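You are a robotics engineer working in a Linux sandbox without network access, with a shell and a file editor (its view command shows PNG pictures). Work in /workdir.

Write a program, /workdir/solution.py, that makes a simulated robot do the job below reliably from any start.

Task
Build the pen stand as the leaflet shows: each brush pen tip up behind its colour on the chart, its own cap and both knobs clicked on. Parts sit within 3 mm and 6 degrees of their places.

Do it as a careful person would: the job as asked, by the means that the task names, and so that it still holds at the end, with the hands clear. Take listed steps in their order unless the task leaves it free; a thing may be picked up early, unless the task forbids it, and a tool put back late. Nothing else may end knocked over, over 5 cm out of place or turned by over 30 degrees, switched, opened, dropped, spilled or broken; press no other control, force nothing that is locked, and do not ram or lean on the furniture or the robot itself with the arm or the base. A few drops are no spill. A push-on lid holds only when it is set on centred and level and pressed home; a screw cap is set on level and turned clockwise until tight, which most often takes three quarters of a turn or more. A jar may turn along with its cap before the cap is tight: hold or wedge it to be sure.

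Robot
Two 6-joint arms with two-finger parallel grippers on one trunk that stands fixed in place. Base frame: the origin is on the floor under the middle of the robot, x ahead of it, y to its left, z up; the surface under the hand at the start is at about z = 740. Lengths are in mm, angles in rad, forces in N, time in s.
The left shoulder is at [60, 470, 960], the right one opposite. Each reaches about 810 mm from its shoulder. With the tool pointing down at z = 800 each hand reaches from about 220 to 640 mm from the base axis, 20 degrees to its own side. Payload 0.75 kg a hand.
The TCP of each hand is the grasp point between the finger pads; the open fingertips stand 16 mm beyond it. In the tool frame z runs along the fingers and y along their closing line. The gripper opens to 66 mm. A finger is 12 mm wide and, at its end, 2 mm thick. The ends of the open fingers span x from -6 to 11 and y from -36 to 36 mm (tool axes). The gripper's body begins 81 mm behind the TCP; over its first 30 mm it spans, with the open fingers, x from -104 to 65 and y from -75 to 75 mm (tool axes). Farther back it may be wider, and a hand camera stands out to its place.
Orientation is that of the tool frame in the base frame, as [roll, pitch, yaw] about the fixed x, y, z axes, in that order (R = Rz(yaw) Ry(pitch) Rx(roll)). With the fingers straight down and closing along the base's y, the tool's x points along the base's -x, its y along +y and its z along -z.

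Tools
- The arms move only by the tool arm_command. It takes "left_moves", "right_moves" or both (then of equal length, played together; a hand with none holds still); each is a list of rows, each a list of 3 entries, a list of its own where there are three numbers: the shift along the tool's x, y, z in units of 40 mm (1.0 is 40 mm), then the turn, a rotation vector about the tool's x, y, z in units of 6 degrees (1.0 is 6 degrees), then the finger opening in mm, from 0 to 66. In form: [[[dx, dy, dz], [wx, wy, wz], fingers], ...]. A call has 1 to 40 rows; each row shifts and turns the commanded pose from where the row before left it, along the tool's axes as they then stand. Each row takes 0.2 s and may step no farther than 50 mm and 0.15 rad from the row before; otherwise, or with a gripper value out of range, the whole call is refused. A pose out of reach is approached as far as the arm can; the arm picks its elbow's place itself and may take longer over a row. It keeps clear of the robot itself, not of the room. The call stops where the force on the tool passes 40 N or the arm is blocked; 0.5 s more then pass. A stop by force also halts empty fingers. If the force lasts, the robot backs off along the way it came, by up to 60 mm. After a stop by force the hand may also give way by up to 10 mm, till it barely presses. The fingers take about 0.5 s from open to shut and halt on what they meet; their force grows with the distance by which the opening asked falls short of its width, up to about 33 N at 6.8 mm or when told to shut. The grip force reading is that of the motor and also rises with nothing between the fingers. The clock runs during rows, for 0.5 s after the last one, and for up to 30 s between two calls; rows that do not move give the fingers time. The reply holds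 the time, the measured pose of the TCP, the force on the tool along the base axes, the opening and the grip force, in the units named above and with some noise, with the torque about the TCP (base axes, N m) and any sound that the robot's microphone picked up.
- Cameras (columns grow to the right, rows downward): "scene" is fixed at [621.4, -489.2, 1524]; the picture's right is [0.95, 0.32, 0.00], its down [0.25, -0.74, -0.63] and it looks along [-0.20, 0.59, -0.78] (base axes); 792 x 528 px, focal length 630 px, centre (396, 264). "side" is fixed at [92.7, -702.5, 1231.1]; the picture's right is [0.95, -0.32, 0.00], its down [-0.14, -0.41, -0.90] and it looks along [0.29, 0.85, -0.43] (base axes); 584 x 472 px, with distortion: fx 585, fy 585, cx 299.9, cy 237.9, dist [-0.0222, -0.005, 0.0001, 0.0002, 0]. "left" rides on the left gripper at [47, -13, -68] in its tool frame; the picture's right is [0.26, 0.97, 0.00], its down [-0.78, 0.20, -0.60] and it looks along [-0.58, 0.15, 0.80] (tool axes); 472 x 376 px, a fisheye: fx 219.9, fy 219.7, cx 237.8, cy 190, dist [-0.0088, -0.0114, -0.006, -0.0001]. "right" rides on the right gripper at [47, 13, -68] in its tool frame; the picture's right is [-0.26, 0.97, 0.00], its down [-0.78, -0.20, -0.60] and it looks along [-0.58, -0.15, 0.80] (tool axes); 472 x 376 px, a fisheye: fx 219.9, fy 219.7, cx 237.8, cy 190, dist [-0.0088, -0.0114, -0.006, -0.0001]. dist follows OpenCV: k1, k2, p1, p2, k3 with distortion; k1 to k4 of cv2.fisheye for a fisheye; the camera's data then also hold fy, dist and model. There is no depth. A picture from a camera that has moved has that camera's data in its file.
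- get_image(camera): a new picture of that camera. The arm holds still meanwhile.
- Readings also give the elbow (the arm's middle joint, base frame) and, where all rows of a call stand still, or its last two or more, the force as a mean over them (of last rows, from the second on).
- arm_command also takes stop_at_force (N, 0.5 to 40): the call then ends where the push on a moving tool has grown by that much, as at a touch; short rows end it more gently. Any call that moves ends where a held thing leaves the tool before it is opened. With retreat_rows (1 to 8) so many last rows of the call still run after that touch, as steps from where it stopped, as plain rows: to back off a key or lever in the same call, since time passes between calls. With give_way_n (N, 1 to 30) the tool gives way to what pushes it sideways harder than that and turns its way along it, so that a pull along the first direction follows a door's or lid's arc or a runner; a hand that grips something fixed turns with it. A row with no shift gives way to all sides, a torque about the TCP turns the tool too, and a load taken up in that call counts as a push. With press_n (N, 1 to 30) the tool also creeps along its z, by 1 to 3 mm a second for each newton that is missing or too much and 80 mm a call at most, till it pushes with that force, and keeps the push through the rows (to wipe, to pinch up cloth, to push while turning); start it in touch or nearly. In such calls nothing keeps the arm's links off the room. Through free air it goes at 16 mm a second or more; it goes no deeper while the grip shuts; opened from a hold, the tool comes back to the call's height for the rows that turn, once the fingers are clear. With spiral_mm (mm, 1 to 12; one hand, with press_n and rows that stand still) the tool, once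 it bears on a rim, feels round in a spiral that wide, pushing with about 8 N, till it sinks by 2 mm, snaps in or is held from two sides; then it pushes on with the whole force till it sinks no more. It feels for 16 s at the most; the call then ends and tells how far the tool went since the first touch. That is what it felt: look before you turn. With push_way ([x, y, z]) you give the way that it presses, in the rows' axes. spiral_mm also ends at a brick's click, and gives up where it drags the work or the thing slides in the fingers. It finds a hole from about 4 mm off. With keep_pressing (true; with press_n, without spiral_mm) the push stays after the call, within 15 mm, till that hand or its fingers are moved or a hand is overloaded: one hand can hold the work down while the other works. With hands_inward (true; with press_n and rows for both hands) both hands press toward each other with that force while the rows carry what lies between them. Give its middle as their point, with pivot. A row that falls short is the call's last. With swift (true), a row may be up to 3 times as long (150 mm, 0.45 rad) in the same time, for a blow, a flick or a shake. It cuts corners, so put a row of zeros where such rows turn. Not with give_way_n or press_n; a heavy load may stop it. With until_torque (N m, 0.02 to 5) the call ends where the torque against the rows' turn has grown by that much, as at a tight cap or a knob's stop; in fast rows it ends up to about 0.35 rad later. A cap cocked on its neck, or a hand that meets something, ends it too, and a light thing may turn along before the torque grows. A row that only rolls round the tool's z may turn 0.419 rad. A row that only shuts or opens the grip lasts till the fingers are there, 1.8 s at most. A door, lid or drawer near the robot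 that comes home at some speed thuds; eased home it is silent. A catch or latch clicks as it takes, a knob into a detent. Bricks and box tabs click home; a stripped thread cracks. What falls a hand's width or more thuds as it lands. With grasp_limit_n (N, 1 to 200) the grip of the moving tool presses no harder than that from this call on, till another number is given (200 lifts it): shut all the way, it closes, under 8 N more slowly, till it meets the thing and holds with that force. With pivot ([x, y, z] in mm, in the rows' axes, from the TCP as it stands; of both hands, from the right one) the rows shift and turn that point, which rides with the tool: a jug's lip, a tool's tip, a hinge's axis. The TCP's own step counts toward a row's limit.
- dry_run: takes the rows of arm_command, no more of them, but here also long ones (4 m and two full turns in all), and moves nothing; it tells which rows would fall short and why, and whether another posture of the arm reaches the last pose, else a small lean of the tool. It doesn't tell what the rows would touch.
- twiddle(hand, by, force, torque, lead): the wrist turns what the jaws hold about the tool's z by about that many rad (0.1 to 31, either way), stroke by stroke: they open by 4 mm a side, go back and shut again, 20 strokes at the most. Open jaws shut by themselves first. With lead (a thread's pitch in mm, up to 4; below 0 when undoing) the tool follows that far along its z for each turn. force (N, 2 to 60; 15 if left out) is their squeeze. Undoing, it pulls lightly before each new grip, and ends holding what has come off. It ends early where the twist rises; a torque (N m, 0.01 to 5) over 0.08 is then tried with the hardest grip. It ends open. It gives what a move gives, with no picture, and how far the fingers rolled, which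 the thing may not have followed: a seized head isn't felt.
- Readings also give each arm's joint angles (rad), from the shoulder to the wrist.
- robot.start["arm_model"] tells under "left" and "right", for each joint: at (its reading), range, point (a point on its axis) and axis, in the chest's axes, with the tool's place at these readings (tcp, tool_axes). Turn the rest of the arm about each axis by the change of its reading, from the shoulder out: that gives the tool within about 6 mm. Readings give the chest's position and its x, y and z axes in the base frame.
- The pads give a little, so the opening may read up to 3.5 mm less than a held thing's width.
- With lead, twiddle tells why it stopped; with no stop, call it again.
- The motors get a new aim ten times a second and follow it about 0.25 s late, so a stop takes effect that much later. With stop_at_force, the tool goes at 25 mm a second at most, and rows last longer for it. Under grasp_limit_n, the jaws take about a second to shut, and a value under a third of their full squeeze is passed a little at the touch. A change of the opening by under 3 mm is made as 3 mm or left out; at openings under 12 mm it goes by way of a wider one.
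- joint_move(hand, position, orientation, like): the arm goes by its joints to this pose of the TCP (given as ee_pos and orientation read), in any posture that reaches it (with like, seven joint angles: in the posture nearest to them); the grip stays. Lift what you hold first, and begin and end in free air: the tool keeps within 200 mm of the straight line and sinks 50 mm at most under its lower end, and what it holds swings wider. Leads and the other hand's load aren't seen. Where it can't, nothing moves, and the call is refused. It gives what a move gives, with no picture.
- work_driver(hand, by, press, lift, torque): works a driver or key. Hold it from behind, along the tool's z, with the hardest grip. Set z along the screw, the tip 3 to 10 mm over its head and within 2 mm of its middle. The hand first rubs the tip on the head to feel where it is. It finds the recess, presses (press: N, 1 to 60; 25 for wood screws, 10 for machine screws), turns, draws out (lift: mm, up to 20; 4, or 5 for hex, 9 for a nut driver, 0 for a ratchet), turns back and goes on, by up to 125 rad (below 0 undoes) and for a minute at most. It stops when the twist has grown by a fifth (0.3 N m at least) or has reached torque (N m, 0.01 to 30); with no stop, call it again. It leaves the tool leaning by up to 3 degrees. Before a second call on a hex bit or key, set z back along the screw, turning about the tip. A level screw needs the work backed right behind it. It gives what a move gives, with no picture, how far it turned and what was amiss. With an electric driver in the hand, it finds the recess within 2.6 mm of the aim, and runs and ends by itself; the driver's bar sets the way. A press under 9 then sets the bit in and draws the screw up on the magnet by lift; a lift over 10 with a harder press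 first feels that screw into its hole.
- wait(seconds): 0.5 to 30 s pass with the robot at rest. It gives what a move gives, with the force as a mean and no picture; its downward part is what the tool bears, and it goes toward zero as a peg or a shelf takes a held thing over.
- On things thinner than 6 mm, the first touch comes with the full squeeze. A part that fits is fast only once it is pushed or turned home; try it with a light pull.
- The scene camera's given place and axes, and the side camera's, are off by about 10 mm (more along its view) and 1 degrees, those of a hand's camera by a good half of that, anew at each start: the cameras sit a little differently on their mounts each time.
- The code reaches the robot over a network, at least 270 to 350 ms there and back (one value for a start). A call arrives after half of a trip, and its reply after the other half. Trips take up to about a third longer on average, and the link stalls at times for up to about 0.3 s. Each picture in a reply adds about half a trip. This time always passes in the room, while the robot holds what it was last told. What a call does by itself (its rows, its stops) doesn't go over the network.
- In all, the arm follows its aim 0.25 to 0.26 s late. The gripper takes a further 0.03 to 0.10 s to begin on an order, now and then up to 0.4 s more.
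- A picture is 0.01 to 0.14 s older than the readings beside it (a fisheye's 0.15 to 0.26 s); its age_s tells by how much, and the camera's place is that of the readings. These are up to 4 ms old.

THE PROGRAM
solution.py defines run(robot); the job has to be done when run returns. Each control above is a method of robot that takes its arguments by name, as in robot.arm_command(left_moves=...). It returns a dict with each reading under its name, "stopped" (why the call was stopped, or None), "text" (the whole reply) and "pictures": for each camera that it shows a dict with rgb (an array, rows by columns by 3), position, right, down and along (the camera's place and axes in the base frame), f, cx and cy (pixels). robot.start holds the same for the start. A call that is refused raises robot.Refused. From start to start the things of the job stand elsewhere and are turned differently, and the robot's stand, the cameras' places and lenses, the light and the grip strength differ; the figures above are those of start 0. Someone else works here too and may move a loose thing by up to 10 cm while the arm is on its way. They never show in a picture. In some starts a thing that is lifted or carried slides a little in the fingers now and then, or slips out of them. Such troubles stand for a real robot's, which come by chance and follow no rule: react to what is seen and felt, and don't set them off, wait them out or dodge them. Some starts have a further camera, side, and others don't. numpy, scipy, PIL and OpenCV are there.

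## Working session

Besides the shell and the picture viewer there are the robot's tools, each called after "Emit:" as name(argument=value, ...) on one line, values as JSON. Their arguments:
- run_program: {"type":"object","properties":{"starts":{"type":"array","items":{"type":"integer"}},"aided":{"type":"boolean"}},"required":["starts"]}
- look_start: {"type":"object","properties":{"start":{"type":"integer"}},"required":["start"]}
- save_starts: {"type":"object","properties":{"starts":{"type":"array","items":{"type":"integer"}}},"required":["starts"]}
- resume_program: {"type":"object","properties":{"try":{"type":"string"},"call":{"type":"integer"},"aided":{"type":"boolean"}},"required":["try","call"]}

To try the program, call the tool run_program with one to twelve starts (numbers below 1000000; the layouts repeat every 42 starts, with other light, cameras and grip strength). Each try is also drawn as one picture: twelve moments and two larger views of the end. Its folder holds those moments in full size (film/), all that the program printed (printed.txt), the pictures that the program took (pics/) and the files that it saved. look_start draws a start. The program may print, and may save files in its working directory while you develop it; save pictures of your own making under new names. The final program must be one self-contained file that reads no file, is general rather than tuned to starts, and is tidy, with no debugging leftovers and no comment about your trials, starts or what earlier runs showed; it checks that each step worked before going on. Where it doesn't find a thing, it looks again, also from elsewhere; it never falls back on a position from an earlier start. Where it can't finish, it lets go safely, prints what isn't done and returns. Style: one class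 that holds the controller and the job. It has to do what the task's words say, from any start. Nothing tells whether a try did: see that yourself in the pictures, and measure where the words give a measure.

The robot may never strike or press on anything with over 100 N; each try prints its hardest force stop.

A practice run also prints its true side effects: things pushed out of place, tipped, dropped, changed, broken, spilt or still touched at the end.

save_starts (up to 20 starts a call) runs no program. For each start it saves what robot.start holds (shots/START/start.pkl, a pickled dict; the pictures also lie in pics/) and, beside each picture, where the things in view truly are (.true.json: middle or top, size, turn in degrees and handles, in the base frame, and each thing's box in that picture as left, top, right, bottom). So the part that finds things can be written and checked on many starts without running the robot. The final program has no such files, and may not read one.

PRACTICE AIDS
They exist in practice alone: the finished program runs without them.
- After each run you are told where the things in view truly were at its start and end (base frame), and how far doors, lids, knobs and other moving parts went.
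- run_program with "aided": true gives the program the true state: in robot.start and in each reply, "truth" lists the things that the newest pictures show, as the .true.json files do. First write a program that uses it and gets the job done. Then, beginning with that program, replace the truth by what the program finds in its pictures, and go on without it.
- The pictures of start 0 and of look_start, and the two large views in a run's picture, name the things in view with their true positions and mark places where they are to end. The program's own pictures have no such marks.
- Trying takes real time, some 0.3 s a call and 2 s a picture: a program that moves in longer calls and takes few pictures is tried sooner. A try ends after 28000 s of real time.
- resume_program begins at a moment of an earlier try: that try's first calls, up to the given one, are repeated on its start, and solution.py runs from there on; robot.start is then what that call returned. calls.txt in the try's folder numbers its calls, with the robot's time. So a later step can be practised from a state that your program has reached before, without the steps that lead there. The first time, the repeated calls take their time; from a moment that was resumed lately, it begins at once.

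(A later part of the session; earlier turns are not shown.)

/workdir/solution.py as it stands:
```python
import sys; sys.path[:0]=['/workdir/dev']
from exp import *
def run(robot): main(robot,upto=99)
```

```bash
cd /workdir; cat src/i_job*
```

```text
    # ------------------------------------------------------------ the job

    def furnish(self):
        """Marks the racks, the leaflet's easel and the ground beside the kit as taken."""
        found = [part for part in self.parts if part.local is not None]
        self.furniture = [(part.shape.rack, part.local) for part in found
                          if part.shape.rack and part.local[2, 3] > TABLE + 2.5
                          and (part not in self.pens or part.local[2, 3] > TABLE + 13)]
        x, y = self.foot.local[:2, 3]
        cloud = np.vstack([apply(part.local, part.shape.solid.cloud) for part in found])
        right, left = cloud[:, 1].min() - 35, cloud[:, 1].max() + 35
        beside = cloud[(cloud[:, 0] > x + 140) & (cloud[:, 1] < y - 150), 1]
        edge = beside.max(initial=y - 330) + 20
        easel = (oblong(x + 160, x + 400, edge, y + 280, 0), oblong(x + 315, x + 400, edge, y + 280, 270))
        zones = solid(easel, block(x - 260, x + 400, left, 900, 0, 35),
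                      block(x - 30, x + 400, left + 40, 900, 0, 115),
                      block(x - 260, x + 400, -900, right, 0, 40),
                      block(x + 40, x + 400, -900, right, 0, 60),
                      block(x + 10, x + 400, -900, np.clip(right, y - 438, y - 400), 0, 95), pitch=20)
        self.furniture += [(STAND, np.eye(4)), (zones, shift(z=TABLE))]
        knobs = [knob.local[:3, 3] for knob in self.knobs if knob in found and knob.local[2, 3] > TABLE + 10]
        if len(knobs) == 2:
            dx, dy, _ = (knobs[0] - knobs[1]) * np.sign(knobs[0][1] - knobs[1][1])
            self.furniture.append((KNOB_RACK, shift(*np.mean(knobs, 0)) @ turn("z", -np.arctan2(dx, dy))))
        caps = np.array([cap.local[:2, 3] for cap in self.caps
                         if cap in found and cap.local[2, 2] > 0.9 and cap.local[2, 3] > TABLE + 5])
        if len(caps) > 1:
            caps = caps[np.argsort(caps[:, 1])]
            way, span = unit(caps[-1] - caps[0]), round(norm(caps[-1] - caps[0]) / 40)
            for k in range(span - 6, 7):
                self.furniture.append((PEG, shift(*caps[0] + 40 * k * way, TABLE)
                                       @ turn("z", -np.arctan2(*way))))

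    def look_around(self, x, y, span=45):
        """Close pictures of a place on the table, from the nearer free hand."""
        hand = min(HANDS, key=lambda hand: (bool(self.arms[hand].holds), y * SIDE[hand]))
        self.arms[hand].opening = OPEN
        self.rest(OTHER[hand])
        return [self.prepare(self.overview(hand, x + dx, y + dy, 215))
                for dx, dy in ((-30, -span), (40, 0), (-30, span))]

    def locate(self, part):
        """Finds a part: where it was last, then all over the table, then lying askew."""
        near, places = part.last, [part.last]
        views = self.look_around(*near)
        if self.find(part, views, near, 700) > SURE:
            return
        views += [self.prepare(view) for view in self.survey()]
        for _, pose in candidates(part.shape, views, near, 700)[:8]:
            if len(places) < 3 and min(norm(pose[:2, 3] - places, axis=1)) > 70:
                places.append(pose[:2, 3])
                views += self.look_around(*places[-1])
        quality, belief = self.find(part, views, near, 700), self.belief()
        if quality < SURE and self.find(part, views, near, 700, 7) < quality + 0.08:
            self.believe(belief)
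            if not quality:
                raise Trouble(f"the {part.name} is not to be seen")

    def locate_foot(self):
        """Finds the foot again after it was moved, by guesses ever farther from where it was."""
        last, fits = self.foot.local, []
        offsets = sorted(product(range(-120, 121, 24), repeat=2), key=norm)
        for view in self.look_around(*last[:2, 3]):
            self.adopt(view.reading)
            before = self.belief()
            for x, y in offsets:
                self.assume(self.foot, None, last @ shift(x, y), spread((12, 12, 0.3), (0.1, 0.1, 6)))
                share = self.match(view, self.foot, 0.7) or 0
                if share >= 0.7:
                    fits.append((share + (self.match(view, self.foot, 0.7) or 0), self.belief()))
                self.believe(before)
                if fits and fits[-1][0] > 1.92:
                    break
            if max((fit[0] for fit in fits), default=0) > 1.7:
                break
        if fits:
            self.believe(max(fits, key=lambda fit: fit[0])[1])
        self.adopt(self.reading)
        if not fits:
            raise Trouble("the foot is not to be seen")

    def explore(self):
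        """Finds the foot and all the parts of the kit."""
        views, qualities = self.calibrate(), {}
        for group in ([self.deck], [self.chart], self.pens, self.pillars, self.knobs, self.caps):
            for part in group:
                part.last = self.foot.local[:2, 3]
                qualities[part] = self.find(part, views, part.last)
            places = [self.middle(part)[:2] for part in group if qualities[part]]
            if len(places) > 2:
                near = np.median(places, 0)
                views = views + self.look_around(*near, 100)
                for part in group:
                    part.last, qualities[part] = near, self.find(part, views, near, 700)
        self.note('found', *[f'{p.name} {q:.2f}' for p, q in qualities.items() if q < 1.1])
        self.furnish()
        for part, quality in qualities.items():
            if quality < SURE:
                with suppress(Trouble):  # it is searched for again when its turn comes
                    self.locate(part)
                self.furnish()

    def recover(self, trouble):
        """Gets the hands clear after a step went wrong, and forgets where lost things were."""
        lost = [trouble.part] if isinstance(trouble, Lost) else []
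        for hand, arm in self.arms.items():
            if arm.holds and not self.gripping(hand):
                lost.append(arm.holds)
                self.set_fingers(hand, min(max(arm.width, arm.grip.width) + 10, OPEN))
                self.assume(arm.holds, None, self.pose(arm.holds), np.zeros(6))
                arm.holds = None
        for part in set(lost) - {self.foot}:
            part.last = self.middle(part)[:2]
            part.parent = part.local = None
        for hand, arm in self.arms.items():
            tool = self.pose(arm.tool)
            if (clearance(self.moving_solid(hand), tool, self.surroundings(hand)) < 15
                    or isinstance(trouble, Blocked) and trouble.hand == hand):
                self.rise(hand, arm.holds.shape.entry + 20 if arm.holds else 40)
        if self.foot in lost:
            self.locate_foot()

    def go_to_see(self, hand, point, nodes, doubt, reaches, **options):
        """Takes a free hand to where a picture leaves the least doubt. Gives if there is a way."""
        self.arms[hand].opening = OPEN
        q = self.vantage(hand, point, nodes, doubt, reaches, **options)
        if q is None or self.route(hand, q) is None:
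            return False
        self.travel(hand, q)
        return True

    def sight(self, hand, cap, face):
        """How large the face at an end of a cap shows to a camera."""
        eye = self.pose(self.arms[hand].camera)[:3, 3]
        free = ~hidden(eye, apply(face, ring(6, 0)), gather(self.solids([cap], hand)))
        eye = apply(inv(face), eye)
        return free.mean() ** 3 * max(-unit(eye)[2], 0) ** 2 * 150 / norm(eye)

    def orient(self, cap):
        """Finds out which end of a cap is the open one, by the shade in its hollow."""
        free = [hand for hand in HANDS if not self.arms[hand].holds]
        for sign, end in ((1, np.eye(4)), (-1, CAP_REVERSED)):
            face = self.pose(cap) @ end
            for hand in sorted(free, key=lambda hand: face[:3, 2] @ (shoulder(hand) - face[:3, 3])):
                if abs(cap.odds) >= 1:
                    break
                if OTHER[hand] in free:
                    self.rest(OTHER[hand])
                if self.go_to_see(hand, face[:3, 3], [], lambda: 1 - 12 * self.sight(hand, cap, face),
                                  (115, 140, 170, 210), rolls=(-60, 0, 60), limit=0):
                    view = self.take_view(hand)
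                    share = self.match(view, cap, 0.7) or 0
                    self.note('end', view, cap, end, self.sight(hand, cap, face))
                    if share >= 0.7:
                        seen = self.relation(self.arms[hand].camera, cap)[0] @ end
                        weight = 20 * min(self.sight(hand, cap, face), 0.5)
                        cap.odds += sign * weight * (hollowness(view, seen) - 0.15)
        self.note('odds', cap.odds)
        if cap.odds < 0:
            carry = adjoint(inv(CAP_REVERSED))
            self.cov[cap.at] = carry @ self.cov[cap.at]
            self.cov[:, cap.at] = self.cov[:, cap.at] @ carry.T
            cap.local, cap.odds = cap.local @ CAP_REVERSED, -cap.odds

    def seated(self, part, place, hand, foot_in_doubt=True):
        """Checks by sight whether a part sits at its place or hangs above it."""
        error = spread((0.8, 0.8, 1), (1.2, 1.2, 0 if part.shape.round else 0.2))
        if part is self.chart:
            error = spread((1.2, 0.6, 0.4), (1.5, 0.2, 0.2))
        views, weights, fits = [], [], []
        for eye in (hand, hand, OTHER[hand]):
            self.assume(part, self.foot, place, error)
            if views:
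                self.rest(OTHER[eye])
                if not self.go_to_see(eye, self.middle(part), [self.foot, part],
                                      lambda: 3 * self.doubt(part), (150, 200, 270)):
                    continue
            views.append(self.take_view(eye))
            if not self.sight_landmarks(views[-1], but=part) and foot_in_doubt and len(views) > 1:
                self.locate_foot()
                return self.seated(part, place, hand, False)
            edges = self.outline(views[-1], part, self.relation(self.arms[eye].camera, part)[0])
            weights.append(len(edges.points) if edges else 1)
            before, fits = self.belief(), []
            for hang in (np.eye(4), *part.shape.hangs):
                self.assume(part, self.foot, place @ hang, error)
                shares = [self.rematch(view, part) or 0 for view in views]
                fits.append(Record(mean=np.average(shares, weights=weights), best=max(shares),
                                   belief=self.belief()))
                self.believe(before)
            fits[0].mean += 0.3 if self.clicked and part.shape.snap else 0.07
            self.note('seated', views[-1], part, fits)
            if fits[0].best > 0.7 and all(fits[0].mean > fit.mean + 0.15 for fit in fits[1:]):
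                break
        likeliest = max(fits, key=lambda fit: fit.mean)
        self.believe(likeliest.belief)
        if likeliest.best < 0.6:
            raise Lost(part)
        return likeliest is fits[0]

    def install(self, part, place):
        """Takes a part to its place on the foot, over stopovers and mishaps."""
        self.shunned = []
        for _ in range(12):
            if part.local is None:
                self.locate(part)
            if part in self.caps and part.odds < 1:
                self.orient(part)
            goal = self.station(part.shape, self.pose(self.foot) @ place, part.shape.entry,
                                spins=CHART_ENTRIES if part is self.chart else None)
            hold = self.plan(part, goal)
            self.note('plan', part, hold, hold.station is goal)
            try:
                if not self.holder(part):
                    self.take(part, hold)
                    continue
                self.put(part, hold)
                if hold.station is not goal:
                    continue
                seat = place if part is self.chart else place @ hold.spin
                done = self.seated(part, seat, hold.hand)
                if part.shape.snap and not self.clicked:
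                    done = self.seated(part, seat, self.nudge(part))
                if done:
                    return
            except (Trouble, self.robot.Refused) as trouble:
                self.note('TROUBLE', trouble)
                self.recover(trouble)
            self.shunned.append(hold)
        raise Trouble(f"the {part.name} does not get to its place")

    def put_aside(self, part):
        """Frees the hand that holds a part: puts that on the table, or where it came from."""
        scene, hand = self.obstacles(part), self.holder(part)
        tool = frame(self.pose(self.arms[hand].tool)[:3, :3])
        lowest = apply(tool, self.moving_solid(hand).cloud)[:, 2].min()
        as_it_is = shift(z=1 - lowest) @ tool @ part.local
        for station in (*self.free_places(part.shape, part.shape.stopovers, scene),
                        self.station(part.shape, part.source),
                        *self.free_places(part.shape, [as_it_is], scene)):
            if self.holder(part):
                _, holds = self.best_leg([station], self.as_held(hand), scene)
                try:
                    if holds:
                        self.put(part, holds[0], fussy=False)
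                except (Trouble, self.robot.Refused) as trouble:
                    self.recover(trouble)
        if self.holder(part):
            raise Trouble(f"there is no place to put the {part.name} down")

    def steps(self):
        """The steps of the leaflet, each a list of parts with their places on the foot."""
        ends = sorted(PILLAR_X, key=lambda x: -x * self.foot.local[1, 0])
        pillars, knobs = (sorted(pair, key=lambda part: 0 if part.local is None else -part.local[1, 3])
                          for pair in (self.pillars, self.knobs))
        return [[(pillar, shift(x, ROW_Y, -PEG_LENGTH)) for pillar, x in zip(pillars, ends)],
                [(self.deck, shift(0, ROW_Y, DECK_Z))],
                [(knob, shift(x, ROW_Y, DECK_Z + DECK_THICKNESS)) for knob, x in zip(knobs, ends)],
                [(self.chart, shift(0, SLOT_Y, -HOLE_DEPTH))],
                [(pen, shift(x, ROW_Y, -HOLE_DEPTH)) for pen, x in zip(self.pens, PEN_X)],
                [(cap, shift(x, ROW_Y, CAP_Z)) for cap, x in zip(self.caps, PEN_X)]]

    def carry_out(self, step):
        """Installs the parts of a step. One that gives trouble is tried again after the others."""
        for part, place in 2 * step:
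            try:
                if part not in self.done:
                    self.install(part, place)
                    self.done.append(part)
            except (Trouble, self.robot.Refused) as trouble:
                print(f"Trouble: {trouble}.")
                if self.holder(part):
                    self.put_aside(part)
        return all(part in self.done for part, _ in step)

    def build(self):
        try:
            self.explore()
            for step in self.steps():
                if not self.carry_out(step):
                    break
        except (Trouble, self.robot.Refused) as trouble:
            print(f"Trouble: {trouble}.")
        for hand in HANDS:
            try:
                self.rest(hand)
            except (Trouble, self.robot.Refused) as trouble:
                print(f"The {hand} hand stays where it is: {trouble}.")
        missing = [part.name for part in self.parts if part not in self.done]
        print("Not in place: " + ", ".join(missing) if missing else "The pen stand is built.")
```

```bash
cd /workdir; cat src/h_work*
```

```text
    # ------------------------------------------------------------ taking and putting

    def refit(self, view, node, errors, enough):
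        """Fits a node that may have moved since it was seen: by little, or else by more."""
        before, last, fits = self.belief(), self.pose(node), []
        for k, error in enumerate(errors):
            self.loosen(node, error)
            share, unlikely = self.match(view, node, enough + 0.1 * k), 0.1 * k
            if share is None:
                return None
            if share < enough + unlikely:
                fits.append((share - 1, min(share, enough - 0.01), before))
            elif norm((self.pose(node) - last)[:3, 3]) < 22:
                fits.append((share - unlikely, share, self.belief()))
            self.believe(before)
            if fits and fits[-1][1] > 0.85:
                break
        _, share, belief = max(fits, key=lambda fit: fit[0], default=(0, 0, before))
        self.believe(belief)
        return share

    def sight_landmarks(self, view, but=None):
        """Fits the foot, and the deck that sways on it. Gives if they are where they should be."""
        shares = [self.refit(view, self.foot, (np.zeros(6), spread((3, 3, 0), (0, 0, 1))), 0.65)]
        if self.deck.parent is self.foot and self.deck is not but:
            usual = shift(0, ROW_Y, DECK_Z) @ turn("z", np.pi * (self.deck.local[0, 0] < 0))
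            self.fade(self.deck, usual, 0.85, SWAY)
            shares.append(self.refit(view, self.deck, (np.zeros(6), 3.5 * SWAY), 0.65))
        self.note('marks', shares)
        return shares[0] is None or max(share or 0 for share in shares) > 0.45

    def holder(self, part):
        return next((hand for hand, arm in self.arms.items() if arm.holds is part), None)

    def travel_to(self, hand, tool):
        q = inverse(hand, tool, REACH + 8)
        if q is None:
            raise Trouble(f"the {hand} arm does not reach there")
        self.rest(OTHER[hand])
        self.travel(hand, q)

    def take(self, part, hold):
        hand, arm, width = hold.hand, self.arms[hold.hand], hold.grip.width

        def tool(way):
            return self.backed_off(self.pose(part) @ hold.on_part, way)

        arm.opening = min(width + 30, OPEN)
        self.travel_to(hand, tool(55))
        # The chart shows edge-on to the hand that takes it.
        least = 0.45 if part is self.chart else 0.55
        errors = [resting_error(part.shape, self.pose(part), *sizes)
                  for sizes in ((1, 0.7, 0.2), (7, 3, 0.2), (7, 3, 6))]
        shares = [self.refit(self.take_view(hand), part, errors, least)]
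        arm.opening = width + hold.gape
        if shares[0] is None or shares[0] >= least:
            self.glide(hand, tool(22), 12)
            shares.append(self.match(self.take_view(hand), part, least))
        shares = [share for share in shares if share is not None]
        self.note('look', part, shares)
        if max(shares, default=0) < least + 0.15 or min(shares) < least:
            part.misses.append(self.middle(part))
            raise Lost(part)
        for way, tolerance in ((22, spread((5, 3, 6), 3)), (0, spread((1.8, 1.5, 1.5), 2))):
            off = self.steer(hand, arm.tool, tool(way), tolerance)
            self.note('off', way, np.r_[off[:3], np.degrees(off[3:])])
            if (abs(off) > np.maximum(2.2 * tolerance, spread((0, 0.4 * hold.gape, 0), 0))).any():
                raise Trouble(f"the {hand} hand does not get to the {part.name}")
        self.set_fingers(hand, 0)
        part.source = self.pose(part)
        held = inv(self.pose(arm.tool)) @ self.pose(part) @ hold.spin
        off = between(inv(hold.grip.pose), held) * (1, 0, 1, 0, 1, 0)
        self.assume(part, arm.tool, inv(hold.grip.pose) @ motion(off), np.zeros(6))
        arm.holds, arm.grip = part, hold.grip
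        self.check_grip(hand)
        self.allow_slip(hand, 0.7, 1.0, sideways=0.3)
        self.rise(hand, hold.station.entry + 8)
        self.track(hand, landmarks=False)

    def gripping(self, hand):
        arm = self.arms[hand]
        return max(arm.grip.width - 4.5, 1.5) < arm.width < arm.grip.width + 3

    def check_grip(self, hand):
        if not self.gripping(hand):
            raise Lost(self.arms[hand].holds)

    def allow_slip(self, hand, mm, degrees, sideways=0.05, forced=False):
        """Admits that a held part may have slid or pivoted between the finger pads."""
        part = self.arms[hand].holds
        carry = adjoint(inv(part.local) @ shift(2.5, 0, 8))
        if not forced:  # a stubby part has no lever to pivot by
            degrees *= min(np.ptp(part.shape.solid.cloud, axis=0).max() / 70, 1) ** 2
        error = spread((mm, sideways, mm), (2 * sideways, degrees, 2 * sideways))
        carry[5] *= not part.shape.round
        self.cov[part.at, part.at] += carry @ np.diag(error ** 2) @ carry.T

    def track(self, hand, eye=None, landmarks=True):
        """Measures anew how a part sits in a hand. Gives if the foot is where it should be."""
        part = self.arms[hand].holds
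        self.check_grip(hand)
        view = self.take_view(eye or hand)
        sighted = not landmarks or self.sight_landmarks(view)
        before, fits = self.belief(), []
        for mm, degrees, unlikely in ((0.15, 0.25, 0), (2, 0.5, 0.05), (2, 4, 0.12), (7, 12, 0.2)):
            self.allow_slip(hand, mm, degrees)
            # The chart shows edge-on to its own hand's camera, and is easily mistaken there.
            enough = 0.85 if part is self.chart and eye is None else 0.6 + unlikely
            share = self.match(view, part, enough) or 0
            if share >= enough:
                fits.append((share - unlikely, self.belief()))
            self.believe(before)
            if share > 0.88:
                break
        if fits:
            self.believe(max(fits, key=lambda fit: fit[0])[1])
        elif eye is None:
            self.allow_slip(hand, 1, 2)
        self.note('track', view, part, self.landmarks(), [round(float(f[0]), 2) for f in fits])
        return sighted

    def doubt(self, part):
        """How unsure it is, in mm, where the end of a held part is over the foot."""
        _, rows = self.relation(self.foot, part)
        lever = 0 if part.shape.round else 100
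        weights = np.square([1, 1, 0.5, 25, 25 + lever / 3, lever])
        return np.sqrt(np.diag(rows @ self.cov @ rows.T) @ weights)

    def landmarks(self):
        return [node for node in (self.foot, self.deck) if self.foot in (node, node.parent)]

    def watch(self, part, hold):
        """Has the other hand's camera measure a held part over its place."""
        other = OTHER[hold.hand]
        point = apply(hold.station.pose, (0, 0, hold.station.entry + 15))
        if self.go_to_see(other, point, [part, *self.landmarks()], lambda: 3 * self.doubt(part),
                          (150, 200, 270, 350),
                          keep_off=[(self.moving_solid(hold.hand), hold.tool)]):
            self.track(hold.hand, other)

    def seat_of(self, hold, height=0.0):
        """The pose of a held part at a height over its station, leaning as the deck does."""
        seat = shift(z=height) @ hold.station.on_foot
        if self.deck.parent is self.foot and abs(seat[1, 3] - ROW_Y) < 1:
            x = seat[0, 3]
            sway = np.clip(apply(self.deck.local, (x * self.deck.local[0, 0], 0, 8)) - (x, ROW_Y, 0), -1, 1)
            lean = motion((0, 0, 0, -sway[1] / 50, sway[0] / 50, 0))
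            seat = shift(x, ROW_Y) @ lean @ shift(-x, -ROW_Y) @ seat
        return self.pose(self.foot) @ seat @ hold.spin

    def height(self, part, hold):
        """How far the held part still has to go down, where it is gripped."""
        return (self.pose(self.arms[hold.hand].tool) - self.seat_of(hold) @ inv(part.local))[2, 3]

    def sink(self, part, hold, rims, floor=-6.0):
        """Lowers a held part till it bears on something, by short steps where it may touch."""
        height = self.height(part, hold)
        while height > floor + 1:
            ahead = max([rim for rim in rims if rim < height + 3], default=0)
            goal = max(min(height - 4, ahead + 3), floor)
            self.glide(hold.hand, self.seat_of(hold, goal) @ inv(part.local), 6, learn=False)
            self.note('down', part, self.seat_of(hold))
            last, height = height, self.height(part, hold)
            if last - height < 0.35 * min(last - goal, 4):
                break
        return height

    def put(self, part, hold, fussy=True):
        """Sets a held part into a station and lets go of it."""
        hand, entry = hold.hand, hold.station.entry
        self.loosen(self.foot, spread((0.4, 0.4, 0), (0, 0, 0.1)))
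        self.travel_to(hand, self.seat_of(hold, entry + 25) @ inv(part.local))
        if not self.track(hand) and entry:
            raise Lost(self.foot)
        if entry and part in self.caps and part.odds < 1:
            self.orient(part)
        if fussy and abs(between(hold.grip.pose, inv(part.local)) / spread(4, 6)).max() > 1:
            raise Trouble(f"the {part.name} slid in the fingers")
        self.glide(hand, self.seat_of(hold, entry + 10) @ inv(part.local))
        self.track(hand)
        if entry:
            self.insert(part, hold)
            self.release(hand, hold.gape)
        else:
            self.sink(part, hold, ())
            self.release(hand, hold.gape)
            rest = self.seat_of(hold)
            rest[:2, 3] = part.local[:2, 3]
            self.assume(part, None, rest, resting_error(part.shape, rest, 2, 3))

    def displace(self, part, way):
        """Takes a held part to be farther this way, in the base frame, than the pictures say."""
        part.local = inv(self.pose(part.parent)) @ shift(*way) @ self.pose(part)

    def insert(self, part, hold):
        """Leads a held part into or onto its seat: a pen through the deck, then into the foot."""
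        hand, self.clicked = hold.hand, False
        if part in self.pens:
            self.enter(part, hold, hold.station.entry, HOLE_DEPTH + 7, HOLE_DEPTH + 16)
            self.track(hand)
            self.enter(part, hold, HOLE_DEPTH, -6, part.shape.home)
        else:
            floor = 0 if part is self.chart else -6
            self.enter(part, hold, hold.station.entry, floor, part.shape.home)
        if part is self.chart:  # it is drawn along the slot to the end, and must stay in
            level = min(self.height(part, hold) - 1, 0)
            hold.spin = hold.spin @ shift(-np.sign(hold.spin[2, 0]) * 6.5)
            self.glide(hand, self.seat_of(hold, level) @ inv(part.local), 3, learn=False)
            self.note('down', part, self.seat_of(hold))
            if self.height(part, hold) > 2:
                self.enter(part, hold, hold.station.entry, 0, part.shape.home)
        for force in (12, 18, 24) if part.shape.snap else ():
            if not self.clicked:
                self.push(hand, force)
                self.note('down', part, self.seat_of(hold))
        if self.height(part, hold) > part.shape.home + 3:
            raise Trouble(f"the {part.name} came up again")

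    def enter(self, part, hold, rim, floor, home):
        """Lowers a held part from above a rim toward a floor, till it is below a height, home.

        Where it bears on something, it is pressed lightly, lined up anew, or feels round.
        Later tries go beside the seat, first the way that the cameras see worst.
        """
        hand, shape, top = hold.hand, part.shape, rim
        tolerance = spread((0.8, 0.8, 2), (0.9, 0.9, 3 if shape.round else 0.35))

        def inside():
            return shape.round and self.height(part, hold) < min(shape.rims) - 2.5

        def off_seat():
            return (self.seat_of(hold) - self.pose(part))[:3, 3] * (1, 1, 0)

        for attempt, aside in enumerate([(0, 0)] * 3 + [(0, 1), (0, -1), (1, 0), (-1, 0), (0, 0)]):
            if attempt:
                self.allow_slip(hand, 0.7, 2)
                self.glide(hand, shift(z=6) @ self.pose(self.arms[hand].tool), learn=False)
                self.track(hand)
                if self.too_low(hold.station, inv(part.local)):
                    raise Trouble(f"the {part.name} slid in the fingers")
            if self.doubt(part) > (0.7 if attempt else 1.3):
                self.watch(part, hold)
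            if inside():
                aside, rim = off_seat(), 1
            else:
                rows = self.relation(self.foot, part)[1][:2]
                ways = self.pose(part)[:3, :2] @ np.linalg.eigh(rows @ self.cov @ rows.T)[1]
                aside = ways @ aside * (2.2 if shape.round else 1.5)
            self.displace(part, aside)
            self.steer(hand, part, self.seat_of(hold, rim + 4), tolerance)
            self.note('above', part, self.seat_of(hold, rim + 4))
            height, enough = self.sink(part, hold, shape.rims, floor), max(home, 0.3 + attempt / 5)
            if height > enough:
                # A part that is long below the fingers would pivot in them as it feels round.
                if attempt >= shape.pecks and top < DECK_Z and not inside():
                    self.feel_in(hand)
                    self.note('felt', part, self.seat_of(hold))
                    if shape is PILLAR and attempt < 6:
                        enough = -np.inf  # it may be wedged, and would jump when let go
                else:
                    self.push(hand, 5)
                    self.note('pushed', part, self.seat_of(hold))
                sank, height = height - self.height(part, hold), self.height(part, hold)
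                if sank > 2 and shape is not PILLAR:
                    self.displace(part, off_seat() * shape.round * (norm(off_seat()) < 4))
                    height = self.sink(part, hold, shape.rims, floor)
            if height < enough:
                return
            self.displace(part, -aside)
            rim = min(level for level in (*shape.rims, top) if level > min(height - 5, top - 1))
        raise Trouble(f"the {part.name} does not go in")

    def feel_in(self, hand):
        """Searches round a rim under light pressure till the held part sinks in."""
        arm = self.arms[hand]
        down = -self.pose(arm.tool)[2, :3]
        if not self.order(hand, [arm.aim] * 2, press_n=4, spiral_mm=3, push_way=down.tolist()):
            self.anchor(hand)
        self.loosen(self.foot, spread((0.6, 0.6, 0), (0, 0, 0.2)))
        self.allow_slip(hand, 0.7, 2, forced=True)
        self.track(hand)

    def release(self, hand, gape):
        """Eases the grip so that the part settles, opens the fingers and backs off."""
        arm = self.arms[hand]
        part, pose = arm.holds, self.pose(arm.holds)
        if part not in self.pillars:  # these have to stay pressed home till they are free
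            self.set_fingers(hand, 0, 2)
        self.set_fingers(hand, arm.grip.width + gape)
        arm.holds = None
        self.assume(part, None, pose, resting_error(part.shape, pose, 2, 3, 3))
        self.loosen(self.foot, spread((1, 1, 0), (0, 0, 0.3)))
        self.glide(hand, self.backed_off(self.pose(arm.tool), 55), learn=False)

    def nudge(self, part):
        """Presses on top of a part with shut fingertips, harder each time, till it clicks."""
        station = self.station(part.shape, self.pose(part))
        _, holds = self.best_leg([station], product(HANDS, part.shape.nudges), self.obstacles(part))
        if not holds:
            raise Trouble(f"no finger reaches the top of the {part.name}")
        hand, arm = holds[0].hand, self.arms[holds[0].hand]

        def tool(height):
            return shift(z=height) @ self.pose(part) @ holds[0].on_part

        arm.opening = 0.0
        self.travel_to(hand, tool(22))
        view = self.take_view(hand)
        self.sight_landmarks(view)
        self.match(view, part)
        self.steer(hand, arm.tool, tool(5), spread(1.3, 3))
        self.glide(hand, tool(-2), 4, learn=False)
        for force in (14, 20, 26):
            if not self.clicked:
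                self.push(hand, force)
                self.note('push', force, self.clicked, between(tool(0), self.pose(arm.tool))[:3])
        self.rise(hand, 30)
        self.loosen(self.foot, spread((1, 1, 0), (0, 0, 0.3)))
        return hand
```

```bash
cd /workdir; cat build.py; cat dev/exp.py; nproc; free -g; ls runs/038_start54 | head -20; head -5 runs/038_start54/calls.txt | cut -c1-300
```

```text
import glob,sys
s=''.join(open(f).read() for f in sorted(glob.glob('/workdir/src/[a-y]_*.py')))
s=s.rstrip('\n')+'\n\n\n'+open('/workdir/src/z_run.py').read()
open('/workdir/dev/core.py','w').write(s)
if len(sys.argv)>1: open('/workdir/solution.py','w').write(s)
print(len(s.splitlines()),'lines')
import sys; sys.path[:0]=['/workdir/dev']
from tap import *
import os
def err(ps,node,goal):
    T=ps.pose(node); e=between(goal,T); return np.r_[T[:3,3]-goal[:3,3],np.degrees(goal[:3,:3]@e[3:])]
def f(x):
    if isinstance(x,np.ndarray): return '['+' '.join(f'{v:.1f}' for v in x.ravel())+']'
    if isinstance(x,float): return f'{x:.2f}'
    return str(x)
class Dev(PenStand):
    base=0; todo=[]; ends=[]
    def n(s): return s.robot.n+s.base
    def log(s,*a): open('notes.txt','a').write(f'[{s.n()}] '+' '.join(map(f,a))+'\n')
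    def note(s,tag,*a):
        if tag=='track':
            view,part,marks,fits=a; s.picture(view,[*marks,part]); h=s.holder(part); e=between(inv(s.arms[h].grip.pose),part.local)
            return s.log(' track',view.hand[0],*[f'{n.name[0]}{r or 0:.2f}' for n,r in s.shown if n is not part],fits,np.r_[e[:3],np.degrees(e[3:])],'doubt',s.doubt(part),'w',s.arms[h].width,s.truth(part))
        if tag=='marks': s.marks=a[0]; return
        if tag=='look':
            s.picture(s.last,a[:1]); return s.log(' look',s.last.hand[0],a[0].name,*[float(x) for x in a[1]],s.truth(a[0]))
        if tag in('above','down','felt','in','pushed'):
            h=s.holder(a[0]); return s.log(' ',tag,err(s,*a),'F',s.force(h))
        if tag=='plan':
            part,hold,fin=a; g=hold.grip.pose
            return s.log('plan',part.name,'put' if s.holder(part) else 'take','GOAL' if fin else '',hold.hand,'grip',np.degrees(np.arccos(-g[2,2])),g[:3,3],'lean',np.degrees(np.arccos(-hold.tool[2,2])),'q',np.degrees(hold.q).round(),'gape',hold.gape,'cost',hold.cost)
        if tag=='seated':
            view,part,fits=a; b=s.belief(); s.believe(fits[0].belief); s.picture(view,[s.foot,part]); t=s.truth(part); s.believe(b)
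            return s.log(' seated',view.hand[0],part.name,*[float(x.mean) for x in fits],s.clicked,t)
        if tag=='end':
            view,cap,end,sight=a; s.ends.append((s.n(),cap.name,view.lens,s.relation(s.arms[view.hand].camera,cap)[0],end,sight,s.shown[-1][1],s.pose(cap),s.robot.log[-1][2].get('truth')))
            return s.log(' end',view.hand[0],cap.name,sight,s.shown[-1][1])
        s.log(tag,*a)
        if tag=='TROUBLE': print(s.n(),str(a[0])[:70])
    def order(s,hand,*a,**k):
        r=super().order(hand,*a,**k)
        t=[l[:90] for l in s.reading['text'].splitlines() if not l.startswith(('left','right','chest','time','stops so'))]
        if t: s.log('   TEXT',t)
        return r
    def truth(s,part):
        T=s.robot.log[-1][2].get('truth') or []; c=apply(s.pose(part),(part.shape.solid.cloud.max(0)+part.shape.solid.cloud.min(0))/2)
        key=part.name.replace(' pen',' brush pen').replace(' cap',' brush pen cap')
        T=[t for t in T if t['name'].endswith(key)]
        if not T: return ''
        t=min(T,key=lambda t:norm(c-t['centre'])); return f"true {[int(v) for v in t['centre']]} t{t.get('tilt')} est {f(c)}"
    def take_view(s,hand):
        s.shown=[]; s.last=super().take_view(hand); s.seen.append((s.n(),hand,s.flat(),{h:(a.width,a.holds and s.nodes.index(a.holds)) for h,a in s.arms.items()})); return s.last
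    def flat(s):
        c,n,a=s.belief(); return c.astype('f4'),[(p if p is None or isinstance(p,str) else s.nodes.index(p),l) for p,l in n],a
    def unflat(s,b): s.believe((b[0].astype(float),[(s.nodes[p] if isinstance(p,int) else p,l) for p,l in b[1]],b[2]))
    def match(s,view,node,*a,**k):
        r=super().match(view,node,*a,**k); s.shown.append((node,r)); return r
    def picture(s,view,nodes):
        im=draw(s,view,nodes); cv2.putText(im,f'{s.n()} {view.hand} '+' '.join(f'{n.name} {x or 0:.2f}' for n,x in s.shown),(5,25),0,.8,(0,255,255),2)
        cv2.imwrite(f'look_{s.n():04d}.jpg',im[...,::-1],[1,80])
    def force(s,h): return np.array(s.reading.get(h+'_mean force') or s.reading[h+'_ft_force'])
    def install(s,part,place):
        if not s.holder(part): s.snaps[s.n()]=s.snapshot(part)
        super().install(part,place); s.log('=== done',part.name,round(s.reading['time']))
    def snapshot(s,part):
        ix=lambda n:n if n is None or isinstance(n,str) else s.nodes.index(n)
        return dict(part=s.nodes.index(part),cov=s.cov.copy(),nodes=[(ix(n.parent),n.local) for n in s.nodes],furniture=s.furniture,
            arms={h:{k:np.copy(v) if isinstance(v,np.ndarray) else v for k,v in vars(a).items() if k in('q','width','opening','offsets','aim','more_play')} for h,a in s.arms.items()},
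            lenses=s.lenses,more=[{k:v for k,v in vars(n).items() if k in('last','misses','source','odds')} for n in s.nodes],steps=[(ix(p),T) for p,T in s.todo])
    def restore(s,S):
        s.cov=S['cov']; s.furniture=S['furniture']; s.lenses=S['lenses']
        for n,(p,l) in zip(s.nodes,S['nodes']): n.parent=s.nodes[p] if isinstance(p,int) else p; n.local=l
        for n,m in zip(s.nodes,S.get('more',())): vars(n).update(m)
        for h,a in s.arms.items(): vars(a).update(S['arms'][h])
        s.todo=[(s.nodes[i],T) for i,T in S['steps']]
        return [p for p,_ in s.todo].index(s.nodes[S['part']])
    def carry_out(s,step): super().carry_out(step); return all(p in s.done for p,_ in step if p in(s.deck,*s.pillars))
    def find(s,part,views,*a):
        q=super().find(part,views,*a)
        if s.todo: s.log(' find',part.name,len(views),float(q),*([s.truth(part),'up',part.local[2,2]] if q else []))
        return q
    def steps(s):
        S=super().steps(); s.todo=sum(S,[]); return S
def main(robot,upto=99,resume=None,hook=None):
    tap=Tap(robot); t0=time.time()
    if resume:
        S=pickle.load(open(f'/workdir/runs/{resume[0]}/snaps.pkl','rb'))[resume[1]]; tap.start={**robot.start,'pictures':S['lenses']}
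    ps=Dev(tap); ps.snaps={}; ps.seen=[]; ps.shown=[]
    try:
        if resume: ps.base=resume[1]; k=ps.restore(S)
        elif upto==99: ps.build(); k=99
        else: ps.explore(); ps.steps(); k=0
        if hook: hook(ps)
        for st in ps.todo[k:upto]: ps.carry_out([st])
    except Exception: traceback.print_exc(file=sys.stdout,limit=-3)
    print('calls',tap.n,'real',round(time.time()-t0),'robot',round(tap.spent),'cpu',round(time.process_time()),'MB',resource.getrusage(0).ru_maxrss//1024)
    pickle.dump(ps.snaps,open('snaps.pkl','wb')); tap.dump(base=ps.base,seen=ps.seen,belief=ps.flat(),ends=ps.ends)
2
               total        used        free      shared  buff/cache   available
Mem:               3           0           2           0           1           3
Swap:              0           0           0
calls.txt
film
film.png
log.pkl
look_0061.jpg
look_0065.jpg
look_0067.jpg
look_0069.jpg
look_0079.jpg
look_0084.jpg
look_0088.jpg
look_0090.jpg
look_0092.jpg
look_0102.jpg
look_0106.jpg
look_0111.jpg
look_0113.jpg
look_0115.jpg
look_0127.jpg
look_0131.jpg
1 2.1 s arm_command
2 4.9 s arm_command
3 5.2 s get_image
4 7.2 s arm_command
5 7.5 s get_image
```

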